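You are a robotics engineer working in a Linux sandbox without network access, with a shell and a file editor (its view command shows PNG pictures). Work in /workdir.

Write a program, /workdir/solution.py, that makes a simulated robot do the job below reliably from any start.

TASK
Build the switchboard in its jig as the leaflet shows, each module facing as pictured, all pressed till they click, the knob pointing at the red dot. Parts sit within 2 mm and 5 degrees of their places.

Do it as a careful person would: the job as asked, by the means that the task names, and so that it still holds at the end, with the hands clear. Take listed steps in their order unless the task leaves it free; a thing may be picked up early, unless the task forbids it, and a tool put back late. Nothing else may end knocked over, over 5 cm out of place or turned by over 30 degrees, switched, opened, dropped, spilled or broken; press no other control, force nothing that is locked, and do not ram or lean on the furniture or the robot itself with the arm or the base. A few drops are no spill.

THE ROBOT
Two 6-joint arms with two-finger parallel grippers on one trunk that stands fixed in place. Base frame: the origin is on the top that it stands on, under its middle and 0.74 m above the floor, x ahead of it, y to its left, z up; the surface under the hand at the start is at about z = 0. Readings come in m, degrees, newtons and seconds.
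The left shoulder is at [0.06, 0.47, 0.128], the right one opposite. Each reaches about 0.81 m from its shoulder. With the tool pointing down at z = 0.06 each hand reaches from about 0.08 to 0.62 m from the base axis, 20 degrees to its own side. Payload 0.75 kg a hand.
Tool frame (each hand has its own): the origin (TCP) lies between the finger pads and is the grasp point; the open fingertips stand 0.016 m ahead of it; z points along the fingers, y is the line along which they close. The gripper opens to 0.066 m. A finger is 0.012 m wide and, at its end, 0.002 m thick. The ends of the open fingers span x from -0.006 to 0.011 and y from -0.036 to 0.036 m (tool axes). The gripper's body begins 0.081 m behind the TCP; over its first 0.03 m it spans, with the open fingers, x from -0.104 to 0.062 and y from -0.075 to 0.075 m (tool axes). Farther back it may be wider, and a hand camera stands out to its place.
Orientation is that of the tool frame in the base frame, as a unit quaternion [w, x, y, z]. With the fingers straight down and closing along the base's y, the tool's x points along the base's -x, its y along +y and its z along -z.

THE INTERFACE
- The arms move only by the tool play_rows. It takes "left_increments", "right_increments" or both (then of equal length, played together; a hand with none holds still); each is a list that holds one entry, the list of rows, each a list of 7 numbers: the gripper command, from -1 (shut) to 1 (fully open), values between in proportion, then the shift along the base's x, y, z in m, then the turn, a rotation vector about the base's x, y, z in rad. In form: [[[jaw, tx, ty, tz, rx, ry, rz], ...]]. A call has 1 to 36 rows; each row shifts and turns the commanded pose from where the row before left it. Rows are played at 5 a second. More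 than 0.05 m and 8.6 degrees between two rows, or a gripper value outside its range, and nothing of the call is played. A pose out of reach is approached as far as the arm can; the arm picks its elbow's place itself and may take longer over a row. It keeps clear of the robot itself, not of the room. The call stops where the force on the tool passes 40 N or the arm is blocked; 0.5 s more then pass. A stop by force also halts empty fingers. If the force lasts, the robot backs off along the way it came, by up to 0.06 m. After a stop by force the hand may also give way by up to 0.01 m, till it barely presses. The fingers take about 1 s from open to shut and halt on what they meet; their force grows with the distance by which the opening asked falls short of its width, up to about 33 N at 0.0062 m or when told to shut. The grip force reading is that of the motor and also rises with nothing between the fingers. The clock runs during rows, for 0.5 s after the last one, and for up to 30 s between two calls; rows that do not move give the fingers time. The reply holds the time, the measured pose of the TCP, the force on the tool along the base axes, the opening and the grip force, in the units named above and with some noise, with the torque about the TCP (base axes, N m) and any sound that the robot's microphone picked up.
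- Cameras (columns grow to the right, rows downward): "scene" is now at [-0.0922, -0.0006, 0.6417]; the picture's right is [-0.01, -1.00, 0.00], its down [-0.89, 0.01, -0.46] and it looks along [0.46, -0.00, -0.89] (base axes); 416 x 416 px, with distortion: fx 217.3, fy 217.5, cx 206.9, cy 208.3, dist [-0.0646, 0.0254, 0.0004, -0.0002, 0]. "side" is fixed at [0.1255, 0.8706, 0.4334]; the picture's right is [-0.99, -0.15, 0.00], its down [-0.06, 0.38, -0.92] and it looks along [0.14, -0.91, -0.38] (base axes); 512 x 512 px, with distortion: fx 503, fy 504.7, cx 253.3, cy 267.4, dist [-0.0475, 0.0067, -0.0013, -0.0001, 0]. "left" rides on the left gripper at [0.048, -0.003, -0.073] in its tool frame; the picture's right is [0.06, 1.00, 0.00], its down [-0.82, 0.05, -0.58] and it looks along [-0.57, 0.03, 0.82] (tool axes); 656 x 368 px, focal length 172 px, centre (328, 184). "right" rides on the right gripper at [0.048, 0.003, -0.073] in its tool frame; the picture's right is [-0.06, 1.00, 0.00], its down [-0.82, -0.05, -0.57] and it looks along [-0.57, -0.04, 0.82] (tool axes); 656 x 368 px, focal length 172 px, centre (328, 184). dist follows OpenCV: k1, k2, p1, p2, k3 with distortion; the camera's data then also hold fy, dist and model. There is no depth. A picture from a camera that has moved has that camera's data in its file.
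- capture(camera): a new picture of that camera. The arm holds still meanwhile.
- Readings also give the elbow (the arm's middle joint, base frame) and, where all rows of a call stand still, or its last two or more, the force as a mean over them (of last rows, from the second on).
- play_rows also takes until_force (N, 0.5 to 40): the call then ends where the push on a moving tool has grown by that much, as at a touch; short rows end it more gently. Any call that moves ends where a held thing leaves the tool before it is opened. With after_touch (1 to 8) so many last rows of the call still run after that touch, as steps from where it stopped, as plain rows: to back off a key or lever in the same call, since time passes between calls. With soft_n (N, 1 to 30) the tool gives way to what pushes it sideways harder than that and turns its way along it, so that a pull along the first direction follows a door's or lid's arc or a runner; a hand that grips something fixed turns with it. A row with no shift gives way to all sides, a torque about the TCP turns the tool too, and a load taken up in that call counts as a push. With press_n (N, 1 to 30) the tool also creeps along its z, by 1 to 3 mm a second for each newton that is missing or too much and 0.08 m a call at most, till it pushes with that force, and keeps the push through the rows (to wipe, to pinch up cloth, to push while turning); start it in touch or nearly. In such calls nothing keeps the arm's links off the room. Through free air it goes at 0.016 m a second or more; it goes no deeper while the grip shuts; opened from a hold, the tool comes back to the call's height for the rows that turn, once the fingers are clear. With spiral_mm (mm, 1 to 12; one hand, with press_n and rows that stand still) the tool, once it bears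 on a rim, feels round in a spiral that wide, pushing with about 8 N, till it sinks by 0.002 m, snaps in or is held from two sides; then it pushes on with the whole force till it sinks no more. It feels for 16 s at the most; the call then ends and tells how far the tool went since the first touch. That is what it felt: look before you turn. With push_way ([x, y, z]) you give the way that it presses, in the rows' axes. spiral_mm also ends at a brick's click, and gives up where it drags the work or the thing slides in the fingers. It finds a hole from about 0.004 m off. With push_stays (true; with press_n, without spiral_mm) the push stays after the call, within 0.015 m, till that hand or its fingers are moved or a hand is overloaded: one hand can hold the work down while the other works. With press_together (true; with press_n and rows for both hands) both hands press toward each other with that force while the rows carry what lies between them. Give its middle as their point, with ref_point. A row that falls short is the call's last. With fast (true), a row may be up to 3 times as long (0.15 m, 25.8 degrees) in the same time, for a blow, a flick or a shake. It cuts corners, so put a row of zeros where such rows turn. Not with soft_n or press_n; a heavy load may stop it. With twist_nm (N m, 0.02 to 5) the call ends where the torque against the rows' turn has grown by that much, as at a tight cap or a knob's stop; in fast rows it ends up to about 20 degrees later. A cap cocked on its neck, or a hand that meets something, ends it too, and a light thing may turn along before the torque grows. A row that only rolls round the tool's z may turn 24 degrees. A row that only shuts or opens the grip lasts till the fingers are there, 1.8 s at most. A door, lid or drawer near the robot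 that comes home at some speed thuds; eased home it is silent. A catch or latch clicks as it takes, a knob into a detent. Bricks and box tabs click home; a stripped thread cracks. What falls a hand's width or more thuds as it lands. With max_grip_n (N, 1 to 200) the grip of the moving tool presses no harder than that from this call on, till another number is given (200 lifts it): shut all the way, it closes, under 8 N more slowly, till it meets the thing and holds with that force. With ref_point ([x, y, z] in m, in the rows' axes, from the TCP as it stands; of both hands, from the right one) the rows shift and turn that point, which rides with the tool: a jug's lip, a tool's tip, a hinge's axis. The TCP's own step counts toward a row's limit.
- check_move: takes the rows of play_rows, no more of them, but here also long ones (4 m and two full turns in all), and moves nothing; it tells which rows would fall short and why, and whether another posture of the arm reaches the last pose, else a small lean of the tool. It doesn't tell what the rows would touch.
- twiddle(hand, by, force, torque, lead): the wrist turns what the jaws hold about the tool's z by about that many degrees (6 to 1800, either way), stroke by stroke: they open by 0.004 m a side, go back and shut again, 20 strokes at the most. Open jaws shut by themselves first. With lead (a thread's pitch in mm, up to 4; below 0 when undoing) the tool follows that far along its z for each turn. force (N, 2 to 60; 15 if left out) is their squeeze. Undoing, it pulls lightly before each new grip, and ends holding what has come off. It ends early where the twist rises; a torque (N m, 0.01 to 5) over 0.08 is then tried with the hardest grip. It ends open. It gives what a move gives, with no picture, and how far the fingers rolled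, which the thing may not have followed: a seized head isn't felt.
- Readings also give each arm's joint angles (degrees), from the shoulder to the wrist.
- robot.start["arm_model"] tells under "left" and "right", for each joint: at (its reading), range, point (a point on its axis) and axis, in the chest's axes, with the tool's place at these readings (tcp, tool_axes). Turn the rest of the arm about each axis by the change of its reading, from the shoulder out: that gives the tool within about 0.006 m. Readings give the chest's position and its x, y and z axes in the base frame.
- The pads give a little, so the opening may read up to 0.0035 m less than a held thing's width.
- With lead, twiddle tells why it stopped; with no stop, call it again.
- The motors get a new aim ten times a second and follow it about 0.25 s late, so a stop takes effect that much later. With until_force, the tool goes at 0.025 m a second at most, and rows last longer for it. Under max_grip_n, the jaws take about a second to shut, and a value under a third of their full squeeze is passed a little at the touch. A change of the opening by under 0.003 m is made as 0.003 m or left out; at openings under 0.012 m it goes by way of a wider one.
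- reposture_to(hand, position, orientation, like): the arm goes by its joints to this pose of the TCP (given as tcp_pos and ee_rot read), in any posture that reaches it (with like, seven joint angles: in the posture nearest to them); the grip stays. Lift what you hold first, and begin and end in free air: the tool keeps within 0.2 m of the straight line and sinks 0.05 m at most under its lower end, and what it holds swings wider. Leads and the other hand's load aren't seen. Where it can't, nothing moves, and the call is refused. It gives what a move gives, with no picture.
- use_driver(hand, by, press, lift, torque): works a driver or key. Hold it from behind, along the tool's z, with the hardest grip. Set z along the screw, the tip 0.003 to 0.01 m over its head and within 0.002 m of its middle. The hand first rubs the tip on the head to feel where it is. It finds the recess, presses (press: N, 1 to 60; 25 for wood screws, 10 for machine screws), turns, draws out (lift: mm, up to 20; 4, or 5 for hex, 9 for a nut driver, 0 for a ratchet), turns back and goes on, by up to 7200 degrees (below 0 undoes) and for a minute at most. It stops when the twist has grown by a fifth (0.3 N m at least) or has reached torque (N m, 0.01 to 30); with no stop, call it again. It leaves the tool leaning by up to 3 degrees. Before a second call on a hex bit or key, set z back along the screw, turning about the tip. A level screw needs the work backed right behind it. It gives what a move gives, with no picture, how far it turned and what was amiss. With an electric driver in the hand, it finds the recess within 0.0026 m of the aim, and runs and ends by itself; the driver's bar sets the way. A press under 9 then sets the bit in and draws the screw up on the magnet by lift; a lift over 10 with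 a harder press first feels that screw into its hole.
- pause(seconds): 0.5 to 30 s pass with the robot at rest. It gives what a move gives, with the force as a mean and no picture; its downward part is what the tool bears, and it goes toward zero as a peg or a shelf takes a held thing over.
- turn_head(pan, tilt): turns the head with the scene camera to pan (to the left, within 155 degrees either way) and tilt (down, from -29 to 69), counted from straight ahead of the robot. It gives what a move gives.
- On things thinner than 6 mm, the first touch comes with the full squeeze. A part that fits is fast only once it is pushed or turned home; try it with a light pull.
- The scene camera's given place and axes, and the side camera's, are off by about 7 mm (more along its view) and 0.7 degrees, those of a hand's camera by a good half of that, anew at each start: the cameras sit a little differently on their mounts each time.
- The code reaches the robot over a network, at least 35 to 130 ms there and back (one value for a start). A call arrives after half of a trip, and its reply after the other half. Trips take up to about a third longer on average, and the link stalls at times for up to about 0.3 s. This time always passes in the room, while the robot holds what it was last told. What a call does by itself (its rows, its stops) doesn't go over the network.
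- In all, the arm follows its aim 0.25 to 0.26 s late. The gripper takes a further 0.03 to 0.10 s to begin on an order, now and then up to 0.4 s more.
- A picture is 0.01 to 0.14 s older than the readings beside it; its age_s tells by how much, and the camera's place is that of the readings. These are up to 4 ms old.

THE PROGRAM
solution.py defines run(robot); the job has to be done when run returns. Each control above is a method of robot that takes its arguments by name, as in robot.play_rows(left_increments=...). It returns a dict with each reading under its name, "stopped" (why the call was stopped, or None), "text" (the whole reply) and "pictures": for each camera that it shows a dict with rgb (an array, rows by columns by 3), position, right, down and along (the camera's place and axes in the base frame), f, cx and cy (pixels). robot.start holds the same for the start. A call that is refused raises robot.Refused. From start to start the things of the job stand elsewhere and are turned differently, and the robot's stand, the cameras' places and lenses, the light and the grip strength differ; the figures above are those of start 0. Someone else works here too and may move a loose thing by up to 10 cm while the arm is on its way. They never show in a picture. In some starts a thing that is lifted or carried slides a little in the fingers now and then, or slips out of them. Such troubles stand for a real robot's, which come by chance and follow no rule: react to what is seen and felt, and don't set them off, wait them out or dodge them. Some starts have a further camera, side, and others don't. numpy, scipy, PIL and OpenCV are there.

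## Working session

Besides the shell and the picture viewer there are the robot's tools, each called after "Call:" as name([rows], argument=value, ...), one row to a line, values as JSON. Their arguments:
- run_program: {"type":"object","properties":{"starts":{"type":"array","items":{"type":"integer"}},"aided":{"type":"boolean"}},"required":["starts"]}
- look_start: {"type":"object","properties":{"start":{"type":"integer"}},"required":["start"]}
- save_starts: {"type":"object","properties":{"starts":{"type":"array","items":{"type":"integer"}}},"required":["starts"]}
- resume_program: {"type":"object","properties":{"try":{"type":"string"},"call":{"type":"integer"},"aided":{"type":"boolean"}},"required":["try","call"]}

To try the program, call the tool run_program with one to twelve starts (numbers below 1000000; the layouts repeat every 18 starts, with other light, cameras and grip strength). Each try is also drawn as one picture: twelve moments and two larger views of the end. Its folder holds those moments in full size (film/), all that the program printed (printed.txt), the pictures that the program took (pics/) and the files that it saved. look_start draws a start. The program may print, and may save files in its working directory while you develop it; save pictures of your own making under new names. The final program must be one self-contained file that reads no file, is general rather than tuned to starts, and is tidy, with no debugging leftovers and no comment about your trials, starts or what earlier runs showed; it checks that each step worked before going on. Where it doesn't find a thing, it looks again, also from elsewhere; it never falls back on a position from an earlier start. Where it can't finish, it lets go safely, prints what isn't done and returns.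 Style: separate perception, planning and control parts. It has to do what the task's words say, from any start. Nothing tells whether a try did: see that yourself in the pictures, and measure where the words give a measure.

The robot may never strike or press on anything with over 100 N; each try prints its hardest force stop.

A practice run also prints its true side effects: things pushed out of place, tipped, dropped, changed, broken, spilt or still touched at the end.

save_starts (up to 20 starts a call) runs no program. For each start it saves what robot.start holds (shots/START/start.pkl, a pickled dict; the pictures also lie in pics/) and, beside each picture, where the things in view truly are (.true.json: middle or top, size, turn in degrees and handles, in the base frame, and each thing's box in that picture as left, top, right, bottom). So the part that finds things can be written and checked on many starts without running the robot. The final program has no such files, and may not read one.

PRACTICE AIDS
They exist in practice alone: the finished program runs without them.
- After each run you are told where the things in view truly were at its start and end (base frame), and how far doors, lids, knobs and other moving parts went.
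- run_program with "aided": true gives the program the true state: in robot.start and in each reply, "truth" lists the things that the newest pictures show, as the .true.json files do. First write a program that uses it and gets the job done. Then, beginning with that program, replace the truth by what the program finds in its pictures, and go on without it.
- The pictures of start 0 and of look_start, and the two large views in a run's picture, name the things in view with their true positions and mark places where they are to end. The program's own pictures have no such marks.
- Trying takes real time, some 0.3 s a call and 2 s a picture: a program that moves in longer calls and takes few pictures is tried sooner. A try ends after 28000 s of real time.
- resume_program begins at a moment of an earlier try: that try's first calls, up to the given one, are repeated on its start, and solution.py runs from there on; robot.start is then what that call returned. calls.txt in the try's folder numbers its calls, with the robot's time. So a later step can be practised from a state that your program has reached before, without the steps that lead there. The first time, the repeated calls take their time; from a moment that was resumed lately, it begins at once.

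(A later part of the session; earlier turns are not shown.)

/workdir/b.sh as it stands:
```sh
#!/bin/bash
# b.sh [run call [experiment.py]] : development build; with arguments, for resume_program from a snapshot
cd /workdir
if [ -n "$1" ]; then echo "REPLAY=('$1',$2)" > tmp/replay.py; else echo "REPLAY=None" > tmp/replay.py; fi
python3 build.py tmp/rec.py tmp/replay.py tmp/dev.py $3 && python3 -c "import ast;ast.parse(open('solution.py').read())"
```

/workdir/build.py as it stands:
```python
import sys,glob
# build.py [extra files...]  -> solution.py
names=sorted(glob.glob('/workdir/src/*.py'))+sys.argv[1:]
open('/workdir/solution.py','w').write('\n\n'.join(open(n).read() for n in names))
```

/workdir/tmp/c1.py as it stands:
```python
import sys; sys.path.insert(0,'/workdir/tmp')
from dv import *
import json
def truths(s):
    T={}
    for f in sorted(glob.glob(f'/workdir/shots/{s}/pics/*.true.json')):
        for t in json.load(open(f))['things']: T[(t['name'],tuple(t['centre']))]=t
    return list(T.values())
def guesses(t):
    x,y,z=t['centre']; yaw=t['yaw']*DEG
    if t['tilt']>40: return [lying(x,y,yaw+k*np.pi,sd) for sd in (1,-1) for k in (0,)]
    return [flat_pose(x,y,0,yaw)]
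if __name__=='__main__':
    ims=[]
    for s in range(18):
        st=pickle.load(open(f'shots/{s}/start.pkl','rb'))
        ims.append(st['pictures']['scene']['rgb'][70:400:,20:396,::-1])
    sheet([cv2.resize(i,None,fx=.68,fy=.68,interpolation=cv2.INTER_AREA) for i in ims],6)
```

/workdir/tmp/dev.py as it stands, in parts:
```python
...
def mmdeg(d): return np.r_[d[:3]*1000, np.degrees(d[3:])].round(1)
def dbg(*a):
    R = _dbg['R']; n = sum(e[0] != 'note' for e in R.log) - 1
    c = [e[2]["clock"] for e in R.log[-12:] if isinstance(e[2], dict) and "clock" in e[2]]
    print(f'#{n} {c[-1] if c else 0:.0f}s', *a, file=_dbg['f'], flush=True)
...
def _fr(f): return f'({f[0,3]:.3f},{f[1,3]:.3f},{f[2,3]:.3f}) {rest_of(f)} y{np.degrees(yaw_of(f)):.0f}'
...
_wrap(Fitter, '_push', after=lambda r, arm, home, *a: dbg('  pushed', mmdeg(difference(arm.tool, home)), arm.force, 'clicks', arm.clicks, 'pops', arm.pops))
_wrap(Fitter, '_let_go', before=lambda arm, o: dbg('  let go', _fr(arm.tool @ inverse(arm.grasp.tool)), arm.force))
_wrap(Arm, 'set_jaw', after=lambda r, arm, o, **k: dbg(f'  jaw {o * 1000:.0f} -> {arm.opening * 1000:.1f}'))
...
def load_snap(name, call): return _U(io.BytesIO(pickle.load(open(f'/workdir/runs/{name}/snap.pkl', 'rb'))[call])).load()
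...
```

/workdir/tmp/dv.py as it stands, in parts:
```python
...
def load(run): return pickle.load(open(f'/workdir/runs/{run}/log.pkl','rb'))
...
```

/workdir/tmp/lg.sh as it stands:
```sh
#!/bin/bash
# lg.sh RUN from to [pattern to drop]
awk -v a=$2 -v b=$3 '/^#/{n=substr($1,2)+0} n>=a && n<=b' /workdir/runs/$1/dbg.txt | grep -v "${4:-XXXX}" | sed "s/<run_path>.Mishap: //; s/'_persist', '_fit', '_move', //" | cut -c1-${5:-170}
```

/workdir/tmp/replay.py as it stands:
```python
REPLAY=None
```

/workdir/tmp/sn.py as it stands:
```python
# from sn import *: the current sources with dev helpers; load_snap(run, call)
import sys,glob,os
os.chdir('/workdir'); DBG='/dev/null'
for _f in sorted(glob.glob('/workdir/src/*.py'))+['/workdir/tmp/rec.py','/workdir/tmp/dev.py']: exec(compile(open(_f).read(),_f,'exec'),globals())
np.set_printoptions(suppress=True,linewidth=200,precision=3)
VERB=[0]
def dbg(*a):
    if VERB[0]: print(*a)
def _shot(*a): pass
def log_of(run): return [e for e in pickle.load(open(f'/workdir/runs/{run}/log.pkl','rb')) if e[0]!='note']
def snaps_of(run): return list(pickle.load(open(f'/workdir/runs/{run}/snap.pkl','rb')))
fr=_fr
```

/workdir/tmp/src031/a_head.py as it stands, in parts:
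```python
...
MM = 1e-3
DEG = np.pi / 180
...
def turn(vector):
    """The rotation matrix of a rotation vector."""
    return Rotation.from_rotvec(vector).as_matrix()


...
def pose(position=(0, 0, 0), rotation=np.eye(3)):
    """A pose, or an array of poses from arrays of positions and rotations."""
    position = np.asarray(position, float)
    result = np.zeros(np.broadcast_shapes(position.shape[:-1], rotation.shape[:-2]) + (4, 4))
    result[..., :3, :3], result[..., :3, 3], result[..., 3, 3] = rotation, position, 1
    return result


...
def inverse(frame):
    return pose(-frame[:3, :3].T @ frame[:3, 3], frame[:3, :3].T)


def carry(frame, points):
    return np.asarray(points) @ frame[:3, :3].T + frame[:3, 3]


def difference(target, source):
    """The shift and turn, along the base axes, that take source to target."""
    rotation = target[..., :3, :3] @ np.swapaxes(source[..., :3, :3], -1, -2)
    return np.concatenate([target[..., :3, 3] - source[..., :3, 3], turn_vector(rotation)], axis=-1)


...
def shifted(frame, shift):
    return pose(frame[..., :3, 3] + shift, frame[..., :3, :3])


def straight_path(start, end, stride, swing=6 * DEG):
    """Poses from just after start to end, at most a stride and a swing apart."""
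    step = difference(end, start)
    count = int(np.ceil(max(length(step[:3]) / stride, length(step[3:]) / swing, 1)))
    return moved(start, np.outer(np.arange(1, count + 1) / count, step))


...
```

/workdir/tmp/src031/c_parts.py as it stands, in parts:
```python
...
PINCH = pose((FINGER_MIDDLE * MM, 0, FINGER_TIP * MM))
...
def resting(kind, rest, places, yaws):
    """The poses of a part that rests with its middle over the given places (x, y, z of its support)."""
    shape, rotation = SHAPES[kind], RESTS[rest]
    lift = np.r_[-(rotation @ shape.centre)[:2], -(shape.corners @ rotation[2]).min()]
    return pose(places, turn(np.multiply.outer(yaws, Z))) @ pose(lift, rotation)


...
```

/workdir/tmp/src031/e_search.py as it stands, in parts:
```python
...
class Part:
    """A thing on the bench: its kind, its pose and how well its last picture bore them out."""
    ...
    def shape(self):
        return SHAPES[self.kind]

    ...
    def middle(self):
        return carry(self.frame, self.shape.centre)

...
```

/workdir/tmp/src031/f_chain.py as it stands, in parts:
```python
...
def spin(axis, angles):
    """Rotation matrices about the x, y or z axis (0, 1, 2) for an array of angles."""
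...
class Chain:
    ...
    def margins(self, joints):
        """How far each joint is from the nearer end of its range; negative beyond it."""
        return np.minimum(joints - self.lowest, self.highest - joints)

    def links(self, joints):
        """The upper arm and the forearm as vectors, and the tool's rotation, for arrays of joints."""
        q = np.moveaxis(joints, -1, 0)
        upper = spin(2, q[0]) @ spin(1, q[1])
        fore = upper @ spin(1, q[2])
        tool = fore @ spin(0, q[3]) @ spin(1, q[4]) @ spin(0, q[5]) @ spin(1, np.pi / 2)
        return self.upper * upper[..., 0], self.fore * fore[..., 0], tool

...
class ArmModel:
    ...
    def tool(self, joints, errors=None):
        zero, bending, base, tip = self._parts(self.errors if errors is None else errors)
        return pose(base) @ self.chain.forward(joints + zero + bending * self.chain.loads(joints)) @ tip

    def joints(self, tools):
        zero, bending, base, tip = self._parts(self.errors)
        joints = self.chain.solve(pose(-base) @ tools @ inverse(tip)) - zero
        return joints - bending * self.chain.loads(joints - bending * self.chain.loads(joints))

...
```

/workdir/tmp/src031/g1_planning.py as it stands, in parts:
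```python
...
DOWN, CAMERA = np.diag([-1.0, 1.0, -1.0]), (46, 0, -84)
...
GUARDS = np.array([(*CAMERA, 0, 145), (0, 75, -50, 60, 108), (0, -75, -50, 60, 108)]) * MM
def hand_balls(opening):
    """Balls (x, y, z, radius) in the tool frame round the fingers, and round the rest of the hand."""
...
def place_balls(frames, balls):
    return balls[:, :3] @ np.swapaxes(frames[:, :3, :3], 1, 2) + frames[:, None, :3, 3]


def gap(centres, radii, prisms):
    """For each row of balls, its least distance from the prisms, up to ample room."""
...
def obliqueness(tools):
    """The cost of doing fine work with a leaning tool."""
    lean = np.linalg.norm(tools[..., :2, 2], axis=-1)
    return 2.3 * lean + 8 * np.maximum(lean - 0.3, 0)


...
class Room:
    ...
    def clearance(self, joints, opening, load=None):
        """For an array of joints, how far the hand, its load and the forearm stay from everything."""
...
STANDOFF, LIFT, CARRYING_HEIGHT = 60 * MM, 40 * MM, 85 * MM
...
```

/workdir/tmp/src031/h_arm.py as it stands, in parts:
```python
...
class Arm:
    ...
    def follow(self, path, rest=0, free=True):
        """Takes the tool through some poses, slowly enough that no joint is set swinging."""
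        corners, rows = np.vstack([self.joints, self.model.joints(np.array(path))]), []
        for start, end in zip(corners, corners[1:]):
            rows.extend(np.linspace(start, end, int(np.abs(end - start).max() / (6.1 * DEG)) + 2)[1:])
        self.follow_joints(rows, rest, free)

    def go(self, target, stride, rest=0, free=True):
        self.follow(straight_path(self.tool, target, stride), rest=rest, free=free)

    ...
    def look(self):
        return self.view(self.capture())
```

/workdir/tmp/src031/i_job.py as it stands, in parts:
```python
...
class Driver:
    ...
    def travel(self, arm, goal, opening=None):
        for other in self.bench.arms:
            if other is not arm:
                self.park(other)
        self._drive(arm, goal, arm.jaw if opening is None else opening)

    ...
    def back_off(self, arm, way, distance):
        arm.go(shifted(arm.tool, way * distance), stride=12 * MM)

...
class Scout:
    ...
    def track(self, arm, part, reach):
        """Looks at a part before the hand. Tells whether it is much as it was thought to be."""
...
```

View /workdir/runs/031_start115/film.png

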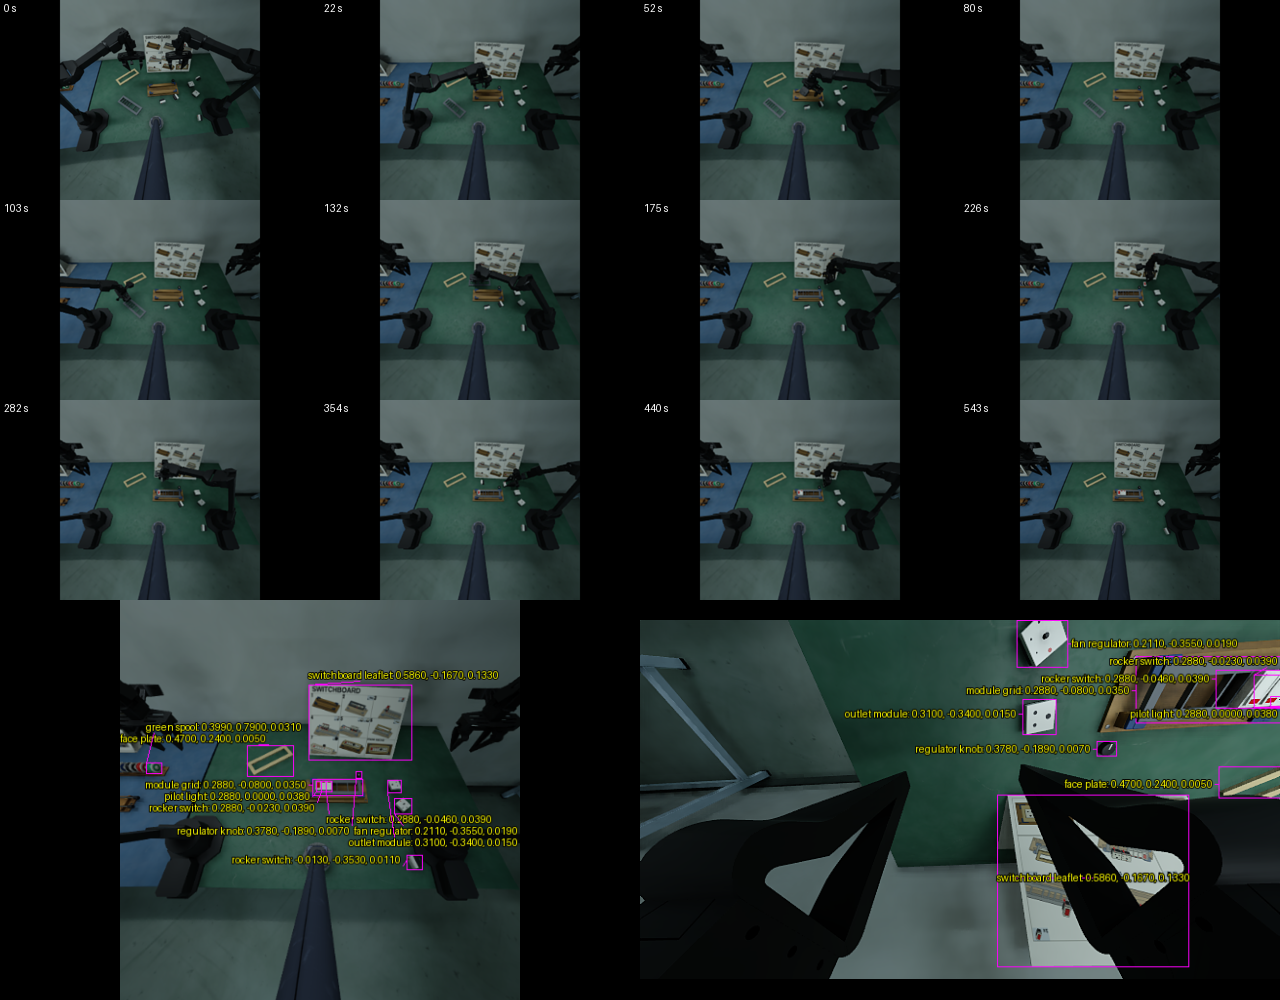

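```bash
cd /workdir && sed -i "s/_wrap(Fitter, '_let_go', before=lambda arm, o: dbg(/_wrap(Fitter, '_let_go', before=lambda arm, o: arm.grasp and dbg(/" tmp/dev.py && ls runs | grep -E "start(7|25|43|115)$"; for r in $(ls runs | grep -E "start(7|25)$"); do echo == $r; grep -n "PICK right rocker (0.0[0-3]\|PICK right rocker (-0\|MISHAP" runs/$r/dbg.txt | cut -c1-170; done; grep -n "jig\|mount" runs/031_start115/dbg.txt | cut -c1-200 | head -30; sed -n '200,206p' runs/031_start115/dbg.txt; cat tmp/p1.py
```

```text
006_start7
025_start25
027_start25
031_start115
== 006_start7
== 025_start25
106:#150 244s !!! MISHAP <run_path>.Mishap: the right arm fell short ['_persist', '_fit', '_move', 'seat', '_let_go', 'set_jaw', '_send']
147:#216 357s !!! MISHAP <run_path>.Mishap: the right arm fell short ['_persist', '_fit', '_move', 'seat', '_let_go', 'set_jaw', '_send']
173:#263 435s !!! MISHAP <run_path>.Mishap: the right arm was stopped ['_persist', '_fit', '_move', 'pick', 'go', 'follow', 'follow_joints', '_send']
248:#362 616s !!! MISHAP <run_path>.Mishap: the right arm fell short ['_persist', '_fit', '_move', 'find', '_inspect_next', 'travel', '_drive', 'follow_joints', '_send']
276:#415 728s !!! MISHAP <run_path>.Mishap: the right arm fell short ['_persist', '_fit', '_move', 'find', '_inspect_next', 'travel', '_drive', 'follow_joints', '_send']
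309:#469 827s !!! MISHAP <run_path>.Mishap: the board is not seen clearly ['_persist', '_fit', '_move', 'seat', '_enter', '_sight_held', 'sight', '_fit_board']
312:#471 831s !!! MISHAP <run_path>.Mishap: the board is not seen clearly ['_persist', '_fit', '_move', 'seat', '_enter', '_sight_held', 'sight', '_fit_board']
319:#476 841s !!! MISHAP <run_path>.Mishap: the board is not seen clearly ['_persist', '_fit', '_move', 'seat', '_enter', '_sight_held', 'sight', '_fit_board']
322:#479 846s !!! MISHAP <run_path>.Mishap: the board is not seen clearly ['_persist', '_fit', '_move', 'seat', '_enter', '_sight_held', 'sight', '_fit_board']
325:#481 850s !!! MISHAP <run_path>.Mishap: the board is not seen clearly ['_persist', '_fit', '_move', 'seat', '_enter', '_sight_held', 'sight', '_fit_board']
328:#483 855s !!! MISHAP <run_path>.Mishap: the board is not seen clearly ['_persist', '_fit', '_move', 'seat', '_enter', '_sight_held', 'sight', '_fit_board']
== 027_start25
194:#283 481s PICK right rocker (0.004,-0.347,0.009) right side y-100 lean 36 w32 ROUGH
196:#286 490s !!! MISHAP <run_path>.Shortfall: the right arm fell short ['_persist', '_fit', '_move', 'pick', 'go', 'follow', 'follow_joints', '_send']
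197:#287 492s PICK right rocker (0.004,-0.346,0.008) right side y-100 lean 36 w32 ROUGH
199:#290 502s !!! MISHAP <run_path>.Shortfall: the right arm fell short ['_persist', '_fit', '_move', 'pick', 'go', 'follow', 'follow_joints', '_send']
200:#291 504s PICK right rocker (0.005,-0.346,0.008) right side y-100 lean 40 w45 ROUGH
349:#480 784s !!! MISHAP <run_path>.Mishap: the knob is not where it was ['_persist', '_fit', '_move', 'pick', 'track']
2:#4 7s jig (0.297,-0.077,0.000) upright y-90 [('grid', '(0.178,0.211,0.000) upright y51'), ('plate', '(0.483,0.247,0.000) upright y125')]
3:#6 14s mount 0.99 [-8.3 -0.7  7.1 -0.1  0.1  0.1]
4:#6 14s   jig 0.96 [-7.1 -7.3  0.  -0.2 -1.5  0.3]
5:#8 16s   jig 0.97 [ 0.3  2.1  0.4  0.4 -0.5  0.4]
6:#10 18s   jig 0.98 [ 0.2  0.2 -1.8 -0.2 -0.4  0.2]
7:#12 22s   jig 0.94 [-2.4  1.4  0.  -0.2 -0.4 -0.1]
8:#14 27s   jig 0.97 [-0.3  1.  -0.5  0.6  0.   0.2]
9:#16 30s   jig 0.9 [ 0.  -0.4  0.4  0.7 -0.1  0.1]
10:#18 33s   jig 0.99 [-0.1 -0.6 -0.1 -0.2 -0.1  0. ]
11:#21 44s mount 1.0 [ 1.2 -1.2 -0.9  0.   0.   0.2]
12:#21 44s   jig 1.0 [-5.6  2.4  0.6  0.6 -1.3 -0.8]
13:#23 46s   jig 0.94 [-2.   0.   3.2 -0.   0.1  0.3]
14:#25 48s   jig 0.94 [-0.3  0.   1.   0.1  0.   0.1]
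15:#27 52s   jig 0.92 [-0.4 -0.1  0.5 -0.7  0.2 -0.1]
16:#29 57s   jig 0.97 [ 0.9 -0.2 -0.1  0.4 -0.4 -0.1]
17:#31 60s   jig 0.94 [-0.1 -0.2 -0.8 -0.1 -0.2 -0.1]
18:#33 63s   jig 0.88 [0.  1.4 1.  0.6 0.1 0.1]
#288 515s PICK right rocker (0.011,-0.345,0.008) right side y-100 lean 41 w45 ROUGH
#290 522s    refit rocker -> rocker 0.99 [ 0.2  1.4 -0.7  0.5 -0.   0.1]
#292 524s    refit rocker -> rocker 0.96 [-0.1 -0.3  0.3  0.1 -0.1  0.1]
#294 528s   jaw 0 -> 0.0
#295 529s   jaw 66 -> 63.9
#295 529s !!! MISHAP <run_path>.Mishap: the fingers missed the rocker ['_persist', '_fit', '_move', 'pick']
#298 537s examine rocker [ 0.014 -0.327] 2.0
import sys,time; sys.path.insert(0,'/workdir/tmp')
from c1 import *
class Fake:
    def __init__(s,st): s.start=st
def world(s,rng,jit=0):
    st=pickle.load(open(f'/workdir/shots/{s}/start.pkl','rb')); v=View(st['pictures']['scene'])
    B=Bench([Arm(Fake(st),sd) for sd in ('left','right')])
    jig=find_large(v,'jig',(.28,0,0),.35); B.set_jig(jig,find_leaflet(v,jig.frame)); B.places=TopView(v,[]).table_places(.03)
    E=[]
    for t in truths(s):
        if KIND.get(t['name']) in('grid','plate'): E.append(find_large(v,KIND[t['name']],(.25,0,0),.55).frame[:2,3]-t['centre'][:2])
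    E=np.mean(E,0)
    for t in truths(s):
        t['centre'][:2]+=E
        if t['name'] in KIND:
            k=KIND[t['name']]; rest='upright' if t['tilt']<40 else rng.choice(['left side','right side'])
            B.loose.append(Part(k,resting(k,rest,np.r_[t['centre'][:2],0],np.array([t['yaw']*DEG+jit*rng.uniform(0,7)]))[0]))
    for a in B.arms: park(a)
    return B
def park(a): a.joints=a.model.joints(pose(a.chain.shoulder*(1,1,0)+(.25,0,.26),DOWN)); a.parked=True
def drive(B,a,goal,opening,part=None,g=None):
    for o in B.arms:
        if o is not a: park(o)
    a.parked=False
    p=B.room(a,part).route(goal,opening,None if part is None else part_balls(part.shape,inverse(g.tool)))
    a.joints=a.model.joints(goal)
    return 'NOROUTE' if p is None else len(p)
if __name__=='__main__':
  for s in map(int,sys.argv[2:]):
    rng=np.random.default_rng(s+int(sys.argv[1])*100); B=world(s,rng,int(sys.argv[1])>0); t0=time.time(); out=f'{s} jig {B.jig.frame[:2,3]} cal {[len(calibration_poses(B.room(a),B.jig.frame)) for a in B.arms]} looks {sum(look_pose([B.room(a) for a in B.arms],p.middle*(1,1,0)) is not None for p in B.loose)}:'
    for kind,x,z in STEPS:
        seat=B.jig.frame@pose((x*MM,0,z*MM)); out+=f' | {kind[:3]}'
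        for n in range(6):
            for part in sorted((p for p in B.loose if p.kind==kind),key=lambda p:length(p.middle-B.jig.middle)):
                c=MovePlanner(B,part,seat).first_grasp()
                if c: break
            if c is None: out+=f' NOGRASP{part.middle[:2].round(2)}'; break
            a,g=c; r1=drive(B,a,part.frame@g.tool@pose(-STANDOFF*Z),g.opening); a.joints=a.model.joints(B.room(a).raised(part.frame@g.tool,LIFT))
            lean=np.degrees(np.arccos(min(1,-(part.frame@g.tool)[2,2])))
            T=MovePlanner(B,part,B.jig.frame).resting_pose(a,g) if g.rough else MovePlanner(B,part,seat).destination(a,g); out+=' ROUGH'*g.rough
            if T is None: out+=' NODEST'; break
            fin=np.allclose(T[:3,3],seat[:3,3])
            r2=drive(B,a,B.room(a).raised(T@g.tool,CARRYING_HEIGHT-T[2,3] if fin else LIFT),g.width,part,g); part.frame=T
            out+=f' {a.side[0]}{lean:.0f}({r1},{r2})'
            if fin:
                pp=press_pose([B.room(a,part,at_board=True) for a in B.arms],kind,T) if kind!='grid' else 0
                out+=f' S{np.degrees(np.arccos(min(1,-(T@g.tool)[2,2]))):.0f}'+(' NOPRESS' if pp is None else '')
                break
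            a.joints=a.model.joints(T@g.tool@pose(-STANDOFF*Z))
        B.add_fitted(part,seat)
    print(out,f'{time.time()-t0:.0f}s',flush=True)grep: runs/006_start7/dbg.txt: No such file or directory
```

```bash
cd /workdir && cd tmp && python3 ov.py 031_start115 272,290,292,298 2; grep -n "was stopped" ../runs/031_*/dbg.txt | cut -c1-250; cat q3.py
```

```text
../runs/031_start116/dbg.txt:42:#53 98s !!! MISHAP <run_path>.Mishap: the left arm was stopped ['_persist', '_fit', '_move', 'pick', 'go', 'follow', 'follow_joints', '_send']
../runs/031_start116/dbg.txt:57:#81 142s !!! MISHAP <run_path>.Mishap: the right arm was stopped ['_persist', '_fit', '_move', 'pick', 'go', 'follow', 'follow_joints', '_send']
../runs/031_start122/dbg.txt:41:#56 117s !!! MISHAP <run_path>.Mishap: the right arm was stopped ['_persist', '_fit', '_move', 'seat', 'travel', '_drive', 'follow_joints', '_send']
from sn import *
import re
for run in sorted(sum((glob.glob(f'runs/{a}*/log.pkl') for a in sys.argv[1:]),[])):
    run=run.split('/')[1]; L=log_of(run)
    for n,e in enumerate(L):
        r=e[2]
        if e[0]=='play_rows' and isinstance(r,dict) and (r['stopped'] or 'out of reach' in r['text']):
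            side=[k for k in e[1] if 'increments' in k][0].split('_')[0]
            t=r['text']; i=t.find('out of reach'); 
            print(run[-7:],n,side,len(e[1][side+'_increments'][0]),np.round(r[side+'_joint angles']).astype(int)[[0,1,3,4,5,6]],np.round(r[side+'_tcp_pos'],2),np.round(r[side+'_force']),str(r['stopped'])[:90],'|',t[max(0,i-30):i+130].replace('\n',' ') if i>=0 else '')
        elif isinstance(r,str): print(run,n,'REFUSED',r[:200])
```

```bash
cd /workdir && cd tmp && python3 q3.py 031; cd ..; bash tmp/lg.sh 031_start116 40 100 "step"; bash tmp/lg.sh 031_start122 45 75 "step"
```

```text
tart115 244 right 1 [ 64  35  72  -1  73 -25] [ 0.29 -0.01  0.06] [1. 3. 0.] None | 2, -0.272, 0.3411] right hand out of reach, approached as far as the arm can: row 1 (row 1: the arm can't take that pose from this posture; short by 0.0 m and 3
tart115 269 right 1 [ 63  30  79  -1  70 -26] [ 0.29 -0.04  0.06] [2. 2. 0.] None | 2, -0.2898, 0.357] right hand out of reach, approached as far as the arm can: row 1 (row 1: the arm can't take that pose from this posture; short by 0.0 m and 4
tart116 53 left 6 [ 61  -9 139  21  62  48] [0.1  0.26 0.05] [-1. -0. -1.] stopped in row 5 (left hand): the held thing left the tool; the commanded pose is now the  | 
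tart116 81 right 5 [ 73  51  43   4  72 -22] [0.23 0.12 0.06] [-2. -4. -1.] stopped in row 5 (right hand): the held thing left the tool; the commanded pose is now the | 
tart118 255 right 1 [ 58  37  68  10  59 143] [0.34 0.03 0.07] [-0.  2. -1.] None | 79, -0.276, 0.333] right hand out of reach, approached as far as the arm can: row 1 (row 1: the arm can't take that pose from this posture; short by 0.0 m and 4
tart118 279 right 1 [ 57  32  77  10  55 -39] [0.34 0.01 0.06] [ 1.  1. -1.] None | , -0.2949, 0.3511] right hand out of reach, approached as far as the arm can: row 1 (row 1: the arm can't take that pose from this posture; short by 0.0 m and 4
tart118 303 right 1 [ 58  34  73   1  71 -34] [ 0.33 -0.04  0.06] [1. 2. 0.] None | 6, -0.288, 0.3451] right hand out of reach, approached as far as the arm can: row 1 (row 1: the arm can't take that pose from this posture; short by 0.0 m and 4
tart122 56 right 36 [48 32 71 -1 89 96] [ 0.37 -0.13  0.09] [-0. -2. -0.] stopped in row 10 (right hand): the held thing left the tool; the commanded pose is now th | 
#41 76s examine rocker [ 0.413 -0.369] 0.95
#41 76s    recognise [ 0.408 -0.359] -> regulator 1.38 (0.409,-0.361,-0.001) upright y160
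#41 76s    recognise [ 0.468 -0.353] -> None
#43 80s examine knob [ 0.395 -0.282] 0.66
#43 80s    recognise [ 0.414 -0.29 ] -> None
#43 80s    recognise [ 0.402 -0.287] -> knob 1.34 (0.405,-0.286,0.001) upright y-131
#45 83s examine rocker [ 0.332 -0.213] 0.55
#45 83s    recognise [ 0.33  -0.212] -> rocker 1.35 (0.317,-0.232,0.009) right side y-113
#45 83s PICK left grid (0.084,0.154,0.000) upright y89 lean 20 w13 
#48 91s    refit grid -> grid 1.00 [ 1.8 -1.5 -0.7  0.1  0.2 -0. ]
#50 93s    refit grid -> grid 0.99 [ 0.1 -0.  -0.1  0.1  0.   0. ]
#52 96s   jaw 0 -> 12.5
#53 98s !!! MISHAP the left arm was stopped ['pick', 'go', 'follow', 'follow_joints', '_send']
#56 102s examine grid [0.086 0.155] 2.0
#56 102s    recognise [0.086 0.155] -> grid 1.34 (0.085,0.153,-0.001) upright y88
#56 102s PICK left grid (0.085,0.153,-0.001) upright y88 lean 20 w13 
#58 105s    refit grid -> grid 1.00 [ 0.1  0.4  0.1  0.1  0.1 -0.1]
#60 107s    refit grid -> grid 0.99 [-0.  -0.2 -0.   0.   0.   0. ]
#62 110s   jaw 0 -> 12.5
#64 112s    held grid -> 0.95 slip [ 0.1  0.2  0.   0.1 -0.1 -0.1]
#64 112s PUT left grid (0.230,0.120,-0.001) upright y-0
#71 123s   let go (0.230,0.120,-0.000) upright y-0 [-3.9  5.3  2.5]
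#72 124s   jaw 30 -> 29.6
#73 126s PICK right grid (0.230,0.120,-0.000) upright y-0 lean 15 w26 
#76 135s    refit grid -> grid 0.98 [-1.   0.5 -0.4  0.2 -0.  -0.1]
#78 137s    refit grid -> grid 0.97 [-0.1 -0.2  0.   0.2  0.  -0. ]
#80 141s   jaw 0 -> 25.3
#81 142s !!! MISHAP the right arm was stopped ['pick', 'go', 'follow', 'follow_joints', '_send']
#85 152s examine grid [0.227 0.118] 2.0
#85 152s    recognise [0.227 0.118] -> grid 1.34 (0.228,0.117,-0.001) upright y-0
#85 152s PICK right grid (0.228,0.117,-0.001) upright y-0 lean 15 w26 
#88 162s    refit grid -> grid 0.99 [-1.2  0.7  0.3  0.3  0.1 -0.2]
#90 164s    refit grid -> grid 0.96 [ 0.1 -0.4  0.1  0.2 -0.   0.1]
#92 167s   jaw 0 -> 25.3
#94 169s    held grid -> 0.97 slip [-0.2  0.   0.1  0.1 -0.3 -0.3]
#94 169s SEAT right grid
#96 173s    held grid -> 0.96 slip [ 0.2 -0.   0.   0.   0.1  0. ]
#96 173s    sight board [-0.7 -0.4 -0.   0.3 -0.   0.1] part in board [-0.2  1.1 86.4  0.4 -0.5 -0.4]
#99 176s    held grid -> 0.98 slip [ 0.   0.   0.  -0.  -0.1  0. ]
#99 176s    sight board [ 0.7 -0.  -0.4 -0.4  0.2 -0.2] part in board [-1.1 -2.4 59.4 -6.1  2.4  0.3]
#47 99s    refit grid -> grid 0.99 [   3.6    0.2   -0.4    0.     0.6 -179.8]
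#47 99s PICK right grid (0.392,-0.201,-0.000) upright y-15 lean 15 w26 
#49 106s    refit grid -> grid 0.98 [-0.7 -1.4  0.2 -0.   0.  -0.3]
#51 108s    refit grid -> grid 0.94 [ 0.3  0.1  0.2 -0.1 -0.1  0.1]
#53 112s   jaw 0 -> 25.2
#55 114s    held grid -> 0.92 slip [-0.3  0.1 -0.   0.1 -0.3 -0. ]
#55 114s SEAT right grid
#56 117s !!! MISHAP the right arm was stopped ['seat', 'travel', '_drive', 'follow_joints', '_send']
#59 120s examine grid [ 0.378 -0.111] 2.0
#59 120s    recognise [ 0.378 -0.111] -> grid 1.36 (0.372,-0.130,-0.000) upright y30
#59 120s PICK right grid (0.372,-0.130,-0.000) upright y30 lean 15 w26 
#61 123s    refit grid -> grid 0.98 [-0.1 -0.2 -0.1 -0.1 -0.1 -0.1]
#63 125s    refit grid -> grid 0.91 [ 0.2  0.2  0.5  0.  -0.1 -0.1]
#65 129s   jaw 0 -> 25.2
#67 130s    held grid -> 0.96 slip [-0.3  0.1  0.1  0.3 -0.1  0.1]
#67 130s SEAT right grid
#70 140s    held grid -> 0.88 slip [ 0.3 -0.  -0.  -0.   0.1 -0. ]
#70 140s    sight board [-0.7 -0.2  0.1 -0.1 -0.4  0.1] part in board [-0.2  3.8 87.4  0.1  0.2 -0.3]
#73 142s    held grid -> 0.94 slip [ 0.1 -0.  -0.  -0.  -0.1  0. ]
#73 142s    sight board [ 1.4 -0.3  0.4  0.4 -0.2 -0.1] part in board [-2.9 -3.5 58.5 -6.6  1.4  0.3]
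```

View /workdir/tmp/a.png

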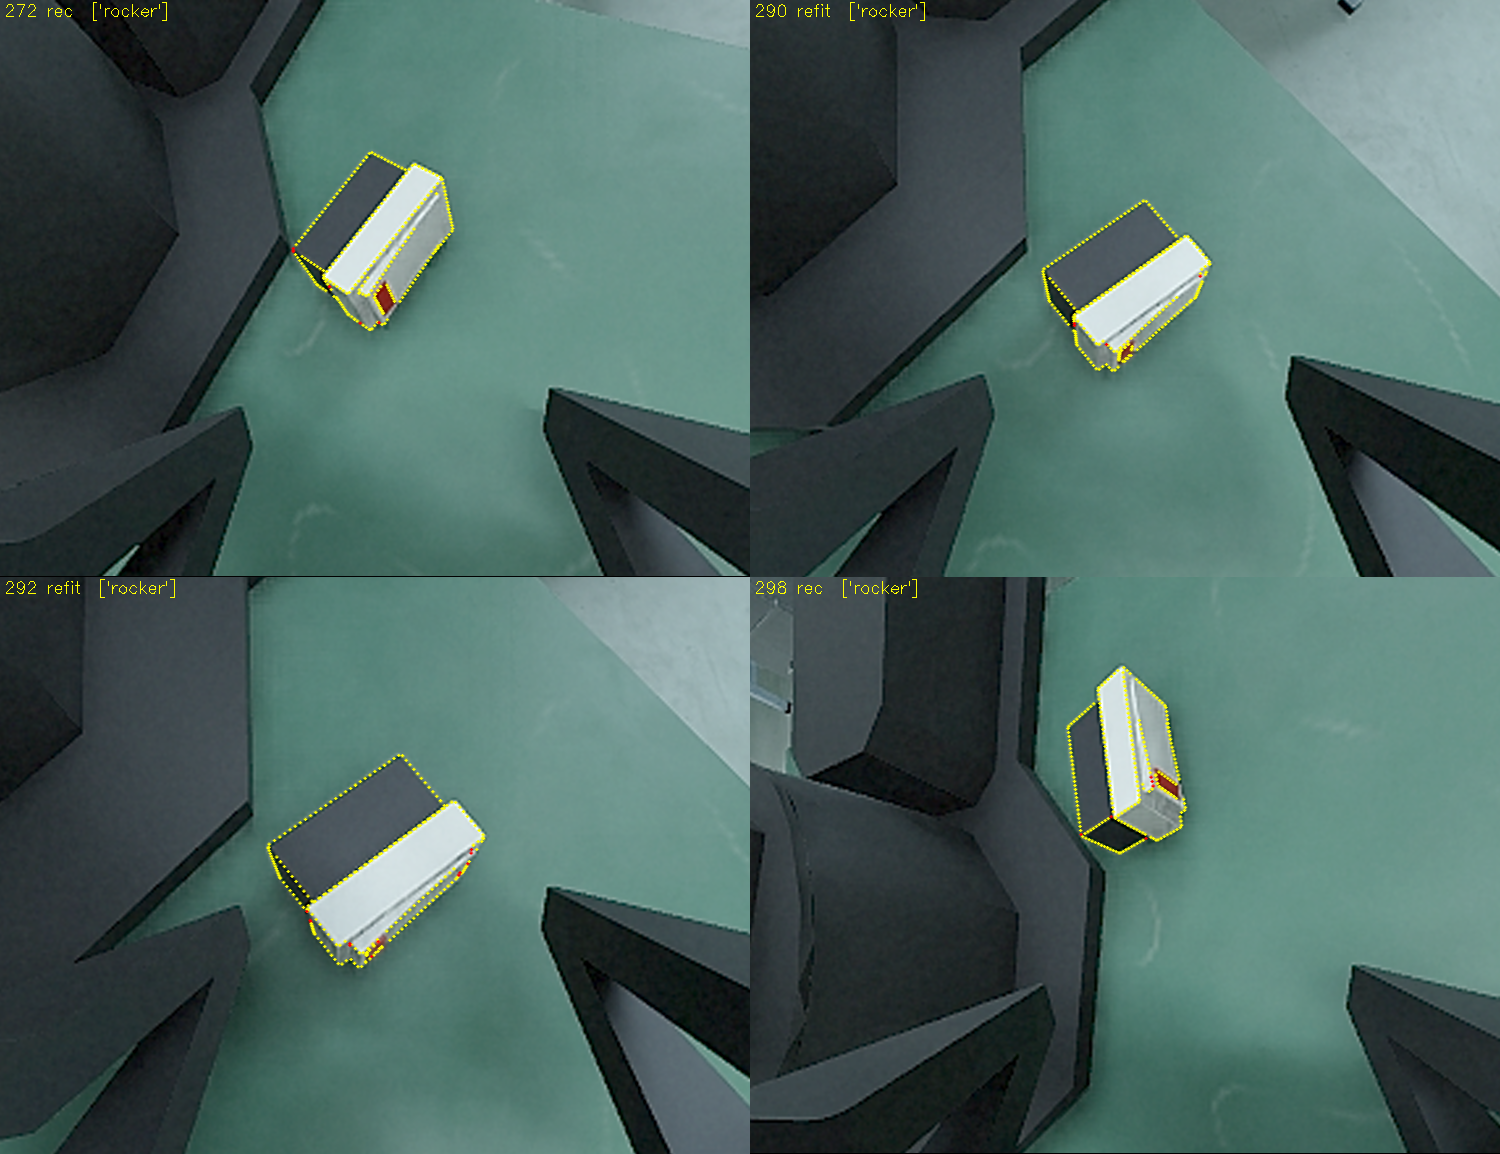

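```bash
cd /workdir/tmp && python3 - <<'E'
from sn import *
print(snaps_of('031_start115')[-12:])
job=load_snap('031_start115',snaps_of('031_start115')[-4]); B=job.bench
arm=B.arms[1]; print(arm.model.shoulder, arm.chain.shoulder, np.degrees(arm.model.errors[:10]), arm.model.errors[10:16]*1000,arm.chain.upper,arm.chain.fore,arm.chain.hand)
for p in B.loose: print(p.kind,fr(p.frame),p.middle)
print([(s.middle,s.score) for s in B.specks if s.score>.3])
part=Part('rocker',None)
part.frame=resting('rocker','right side',np.array([0.014,-0.328,0]),np.array([-100*DEG]))[0]; print(fr(part.frame))
B.specks=[]; B.loose=[p for p in B.loose if p.kind!='rocker']
room=B.room(arm,part)
c=part.middle.copy(); c[2]=0.008
for yaw in range(-90,90,10):
  out=[]
  for flip in (0,180):
    rolls=np.arange(-24,25,6); leans=np.arange(-60,61,4)
    R=np.array([spin(2,(yaw)*DEG)@spin(0,r*DEG)@spin(1,l*DEG)@spin(2,flip*DEG)@DOWN for r in rolls for l in leans])
    op=0.06
    tools=pose(c+np.outer(np.abs(R[:,2,1])*op/2,Z),R)@inverse(PINCH)
    J=arm.model.joints(tools); m=arm.chain.margins(J).min(1); cl=room.clearance(J,op)
    ok=(m>0)&(cl>0)
    okk=ok.reshape(len(rolls),-1)
    out.append(f'flip{flip}: '+' '.join(f'r{r}[{leans[o].min()},{leans[o].max()}]' for r,o in zip(rolls,okk) if o.any()))
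  print('closing dir',yaw+90,out)
E
```

```text
[221, 230, 245, 253, 270, 273, 276, 279, 282, 285, 288, 296]
[ 0.07  -0.466  0.126] [ 0.06  -0.47   0.128] [-0.97  -0.223  0.069  1.196  1.386 -1.976  0.116 -0.284 -0.187  0.044] [ 9.523  3.55  -1.689  0.115  0.222  0.331] 0.3058995913694557 0.2999808327210257 0.19981203667447067
plate (0.483,0.247,0.000) upright y125 [0.483 0.247 0.005]
regulator (0.218,-0.352,-0.001) upright y-54 [ 0.218 -0.352  0.018]
outlet (0.317,-0.338,-0.001) upright y8 [ 0.317 -0.338  0.014]
knob (0.386,-0.187,0.001) upright y84 [ 0.386 -0.187  0.008]
rocker (0.010,-0.345,0.008) right side y-100 [ 0.013 -0.328  0.009]
[(array([-0.115,  0.096,  0.   ]), 0.30723029375076294)]
(0.011,-0.345,0.010) right side y-100
closing dir 0 ['flip0: ', 'flip180: ']
closing dir 10 ['flip0: ', 'flip180: ']
closing dir 20 ['flip0: ', 'flip180: ']
closing dir 30 ['flip0: ', 'flip180: ']
closing dir 40 ['flip0: ', 'flip180: ']
closing dir 50 ['flip0: r-24[16,20]', 'flip180: ']
closing dir 60 ['flip0: r-24[20,20]', 'flip180: ']
closing dir 70 ['flip0: ', 'flip180: r-24[24,24]']
closing dir 80 ['flip0: ', 'flip180: ']
closing dir 90 ['flip0: ', 'flip180: ']
closing dir 100 ['flip0: ', 'flip180: ']
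closing dir 110 ['flip0: r-24[48,48]', 'flip180: r-24[48,60]']
closing dir 120 ['flip0: ', 'flip180: r-24[60,60] r-18[56,60] r-12[52,60]']
closing dir 130 ['flip0: r6[40,44] r12[44,44]', 'flip180: r0[52,56] r6[44,44]']
closing dir 140 ['flip0: r12[40,44] r18[44,44] r24[48,48]', 'flip180: ']
closing dir 150 ['flip0: r24[40,48]', 'flip180: ']
closing dir 160 ['flip0: ', 'flip180: ']
closing dir 170 ['flip0: ', 'flip180: ']
```

```bash
cd /workdir/tmp && cat > r1.py <<'E'
from sn import *
st=pickle.load(open('/workdir/shots/7/start.pkl','rb')); m=st['arm_model']['right']; print(m['range'],m['at'])
job=load_snap('031_start115',282); B=job.bench
arm=B.arms[1]
part=[p for p in B.loose if p.kind=='rocker'][0]
room=B.room(arm,part)
c=part.middle.copy(); c[2]=0.010
def parts(J,opening):
    self=room
    tools, shoulder = self.arm.model.tool(J), self.arm.model.shoulder
    fingers, body = hand_balls(opening)
    upper, fore, _ = self.arm.chain.links(J)
    forearm = shoulder + upper[:, None] + np.linspace(0.2, 0.8, 4)[:, None] * fore[:, None]
    hand = place_balls(tools, body)
    share = np.clip(np.einsum("nbi,ni->nb", hand - shoulder, upper) / self.arm.chain.upper ** 2, 0, 1)
    fu = np.linalg.norm(hand - shoulder - share[..., None] * upper[:, None], axis=2) - 35 * MM
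    guarded = place_balls(tools, GUARDS) - shoulder + np.outer(GUARDS[:, 3], Z)
    return np.c_[gap(place_balls(tools, fingers), fingers[:, 3], self.prisms),(np.linalg.norm(guarded, axis=2) - GUARDS[:, 4]),gap(hand, body[:, 3], self.prisms), gap(forearm, 45 * MM, self.prisms),(hand[...,2]-body[:,3]).min(1),(fu-body[:,3]).min(1)]*1000
if __name__=='__main__':
  print('fing cam s+ s- hand fore table upper')
  for d,op in ((80,.046),(95,.05),(110,.058),(140,.06),(155,.06)):
    for flip in (0,180):
      for l in (25,35,45,55):
        R=spin(2,(d-90)*DEG)@spin(1,l*DEG)@spin(2,flip*DEG)@DOWN
        t=pose(c,R)@inverse(PINCH); J=arm.model.joints(t[None])
        print(d,flip,l,np.degrees(J[0]).round(),parts(J,op)[0].round())
E
python3 r1.py
```

```text
[[-175.0, 175.0], [-104.0, 70.0], [0.0, 0.0], [2.0, 178.0], [-175.0, 175.0], [-105.0, 126.0], [-175.0, 175.0]] [50.42, 8.55, 0.0, 79.99, 0.02, 92.11, 50.28]
fing cam s+ s- hand fore table upper
80 0 25 [  74. -105.  152.   31.   50.   63.] [  7.   3. 100. -37.  -9.  40.  43.  16.]
80 0 35 [ 60. -97. 152.  39.  55.  42.] [  4.  -6.  98. -43. -18.  39.  26.  14.]
80 0 45 [ 50. -86. 151.  43.  60.  27.] [  1. -12.  96. -47. -31.  40.   1.  18.]
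80 0 55 [ 43. -74. 149.  44.  64.  15.] [ -2. -14.  96. -47. -34.  40. -25.  27.]
80 180 25 [  77. -105.  151.   31.   50. -114.] [  9. -11. -33. 101.  -6.  40.  46.  17.]
80 180 35 [  63.  -98.  152.   39.   56. -135.] [  6.  -5. -40.  99. -14.  40.  41.  14.]
80 180 45 [  52.  -88.  151.   43.   61. -151.] [  4.   4. -45.  97. -26.  40.  25.  16.]
80 180 55 [  44.  -76.  149.   44.   65. -163.] [  1.  15. -47.  96. -33.  40.   6.  24.]
95 0 25 [ 76. -99. 148.  28.  53.  52.] [  6.   4. 110. -39.  -3.  40.  43.  25.]
95 0 35 [ 66. -91. 147.  34.  58.  37.] [  3.  -0. 110. -40.  -9.  40.  26.  30.]
95 0 45 [ 58. -81. 145.  37.  63.  25.] [  1.  -1. 110. -39.  -9.  40.   1.  39.]
95 0 55 [ 52. -71. 142.  39.  67.  16.] [ -1.   1. 111. -36.  -2.  40. -25.  50.]
95 180 25 [  79. -100.  147.   28.   53. -125.] [  6.   9. -37. 111.  -1.  40.  46.  25.]
95 180 35 [  68.  -92.  146.   34.   59. -141.] [  5.  17. -39. 110.  -7.  40.  41.  28.]
95 180 45 [  60.  -83.  145.   37.   64. -153.] [  3.  26. -40. 110. -10.  40.  25.  35.]
95 180 55 [  54.  -72.  142.   39.   68. -162.] [  1.  37. -38. 111.  -5.  40.   6.  45.]
110 0 25 [ 80. -94. 144.  25.  55.  44.] [  3.   5. 118. -29.   5.  40.  43.  41.]
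110 0 35 [ 72. -86. 141.  29.  61.  32.] [  3.   6. 119. -25.   8.  40.  26.  50.]
110 0 45 [ 66. -77. 139.  32.  66.  23.] [  2.   9. 121. -21.  12.  40.   1.  62.]
110 0 55 [ 61. -68. 136.  33.  71.  17.] [  1.  15. 123. -15.  11.  40. -25.  74.]
110 180 25 [  82.  -95.  143.   25.   56. -134.] [  3.  28. -31. 117.   4.  40.  46.  38.]
110 180 35 [  73.  -87.  141.   29.   62. -146.] [  3.  38. -28. 118.   6.  40.  41.  47.]
110 180 45 [  67.  -78.  139.   32.   67. -155.] [  2.  48. -24. 120.  10.  40.  25.  58.]
110 180 55 [  63.  -69.  136.   33.   72. -162.] [  2.  58. -19. 122.  13.  40.   6.  70.]
140 0 25 [ 89. -87. 137.  16.  60.  29.] [ 10.   7. 123.   8.  32.  40.  43.  78.]
140 0 35 [ 85. -79. 133.  19.  66.  23.] [ 10.  17. 127.  17.  37.  40.  26.  93.]
140 0 45 [ 81. -70. 129.  21.  73.  18.] [ 11.  28. 131.  25.  35.  40.   1. 103.]
140 0 55 [ 79. -62. 125.  22.  79.  15.] [ 11.  40. 135.  32.  34.  40. -25. 112.]
140 180 25 [  91.  -88.  137.   16.   61. -149.] [ 10.  60.   3. 120.  27.  40.  46.  72.]
140 180 35 [  86.  -80.  133.   19.   67. -156.] [ 10.  72.  12. 124.  35.  40.  41.  76.]
140 180 45 [  82.  -72.  129.   21.   73. -161.] [ 11.  84.  20. 129.  36.  40.  25.  80.]
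140 180 55 [  80.  -63.  125.   22.   80. -165.] [ 11.  95.  28. 133.  35.  40.   6.  84.]
155 0 25 [ 95. -85. 134.  12.  62.  22.] [ 16.   7. 119.  29.  40.  40.  43.  91.]
155 0 35 [ 91. -76. 129.  14.  69.  18.] [ 17.  21. 125.  39.  40.  40.  26. 103.]
155 0 45 [ 89. -68. 125.  15.  75.  15.] [ 17.  35. 131.  47.  40.  40.   1. 112.]
155 0 55 [ 87. -60. 120.  16.  82.  12.] [ 18.  50. 136.  55.  40.  40. -25. 119.]
155 180 25 [  96.  -86.  135.   12.   63. -156.] [ 16.  72.  23. 116.  40.  40.  46.  64.]
155 180 35 [  92.  -78.  130.   14.   70. -161.] [ 17.  86.  33. 122.  40.  40.  41.  72.]
155 180 45 [  90.  -69.  125.   15.   76. -165.] [ 18.  98.  42. 128.  40.  40.  25.  80.]
155 180 55 [  88.  -61.  121.   16.   83. -167.] [ 18. 108.  51. 133.  40.  40.   6.  87.]
```

```bash
cd /workdir && grep -c ROUGH runs/0[23]*/dbg.txt | grep -v ":0"; grep -h -A7 ROUGH runs/0[23][0-9]_*/dbg.txt | grep "ROUGH\|MISHAP\|jaw 0" | cut -c1-130; cat > tmp/x1.py <<'E'
def experiment(job):
    B = job.bench; arm = B.arms[1]
    part = [p for p in B.loose if p.kind == 'rocker'][0]
    room = B.room(arm, part)
    top = part.middle.copy(); top[2] = carry(part.frame, part.shape.corners)[:, 2].max()
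    leans = [0 * X] + [spin(2, way * DEG) @ X * lean * DEG for lean in (15, 25, 35, 45) for way in range(0, 360, 15)]
    rotations = (turn(leans)[:, None] @ spin(2, np.arange(0, 360, 15) * DEG) @ DOWN).reshape(-1, 3, 3)
    tools = pose(top, rotations) @ pose(np.outer(np.sign(rotations[:, 2, 0].round(3)), 4.9 * MM * X)) @ inverse(PINCH)
    slide = np.array([0.04, 0.045, 0])
    cost = room.cost(tools, 4 * MM) + room.cost(shifted(tools, slide), 4 * MM) + room.cost(shifted(tools, LIFT * Z), 4 * MM) + obliqueness(tools) * .3
    dbg('feasible', np.isfinite(cost).sum(), cost.min())
    home = tools[cost.argmin()]
    dbg(np.degrees(arm.model.joints(home)), home[:3, 2])
    job.driver.travel(arm, shifted(home, LIFT * Z), 4 * MM)
    old = part.frame
    job.scout.track(arm, part, 21 * MM)
    home = shifted(home, part.frame[:3, 3] - old[:3, 3])
    arm.go(shifted(home, 8 * MM * Z), stride=8 * MM, rest=1)
    arm.go(shifted(home, 0 * MM * Z), stride=2.5 * MM, rest=1, free=False)
    dbg('touch', mmdeg(difference(arm.tool, home)), arm.force)
    arm.look()
    deep = shifted(home, -4 * MM * Z)
    arm.follow([deep], rest=1, free=False)
    dbg('deep', mmdeg(difference(arm.tool, home)), arm.force)
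    for k in range(3):
        arm.follow(straight_path(shifted(deep, slide * k / 3), shifted(deep, slide * (k + 1) / 3), 4 * MM), rest=1, free=False)
        dbg('slid', mmdeg(difference(arm.tool, home)), arm.force)
        arm.look()
    job.driver.back_off(arm, Z, LIFT)
    part.frame = shifted(part.frame, slide)
    job.scout.track(arm, part, 21 * MM)
    dbg(_fr(part.frame))
E
./b.sh 031_start115 270 tmp/x1.py
```

```text
runs/027_start25/dbg.txt:3
runs/027_start34/dbg.txt:1
runs/030_start106/dbg.txt:2
runs/030_start108/dbg.txt:1
runs/031_start115/dbg.txt:1
#283 481s PICK right rocker (0.004,-0.347,0.009) right side y-100 lean 36 w32 ROUGH
#286 490s !!! MISHAP <run_path>.Shortfall: the right arm fell short ['_persist', '_fit', '_move', 'pick', 'go', 'follow', 'follow_
#287 492s PICK right rocker (0.004,-0.346,0.008) right side y-100 lean 36 w32 ROUGH
#290 502s !!! MISHAP <run_path>.Shortfall: the right arm fell short ['_persist', '_fit', '_move', 'pick', 'go', 'follow', 'follow_
#291 504s PICK right rocker (0.005,-0.346,0.008) right side y-100 lean 40 w45 ROUGH
#297 515s   jaw 0 -> 48.6
#130 223s PICK right rocker (0.159,-0.079,0.009) right side y17 lean 12 w45 ROUGH
#137 239s   jaw 0 -> 46.4
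#130 219s PICK right rocker (0.153,-0.080,0.009) right side y17 lean 11 w45 ROUGH
#137 235s   jaw 0 -> 47.1
#138 237s !!! MISHAP <run_path>.Mishap: the right arm was stopped ['_persist', '_fit', '_move', 'pick', 'go', 'follow', 'follow_jo
#232 379s PICK right rocker (0.148,-0.079,0.009) right side y20 lean 12 w45 ROUGH
#239 399s   jaw 0 -> 46.7
#389 620s PICK right knob (0.300,-0.187,0.014) face down y39 lean 1 w25 ROUGH
#391 628s !!! MISHAP <run_path>.Mishap: the knob is not where it was ['_persist', '_fit', '_move', 'pick', 'track']
#288 515s PICK right rocker (0.011,-0.345,0.008) right side y-100 lean 41 w45 ROUGH
#294 528s   jaw 0 -> 0.0
#295 529s !!! MISHAP <run_path>.Mishap: the fingers missed the rocker ['_persist', '_fit', '_move', 'pick']
```

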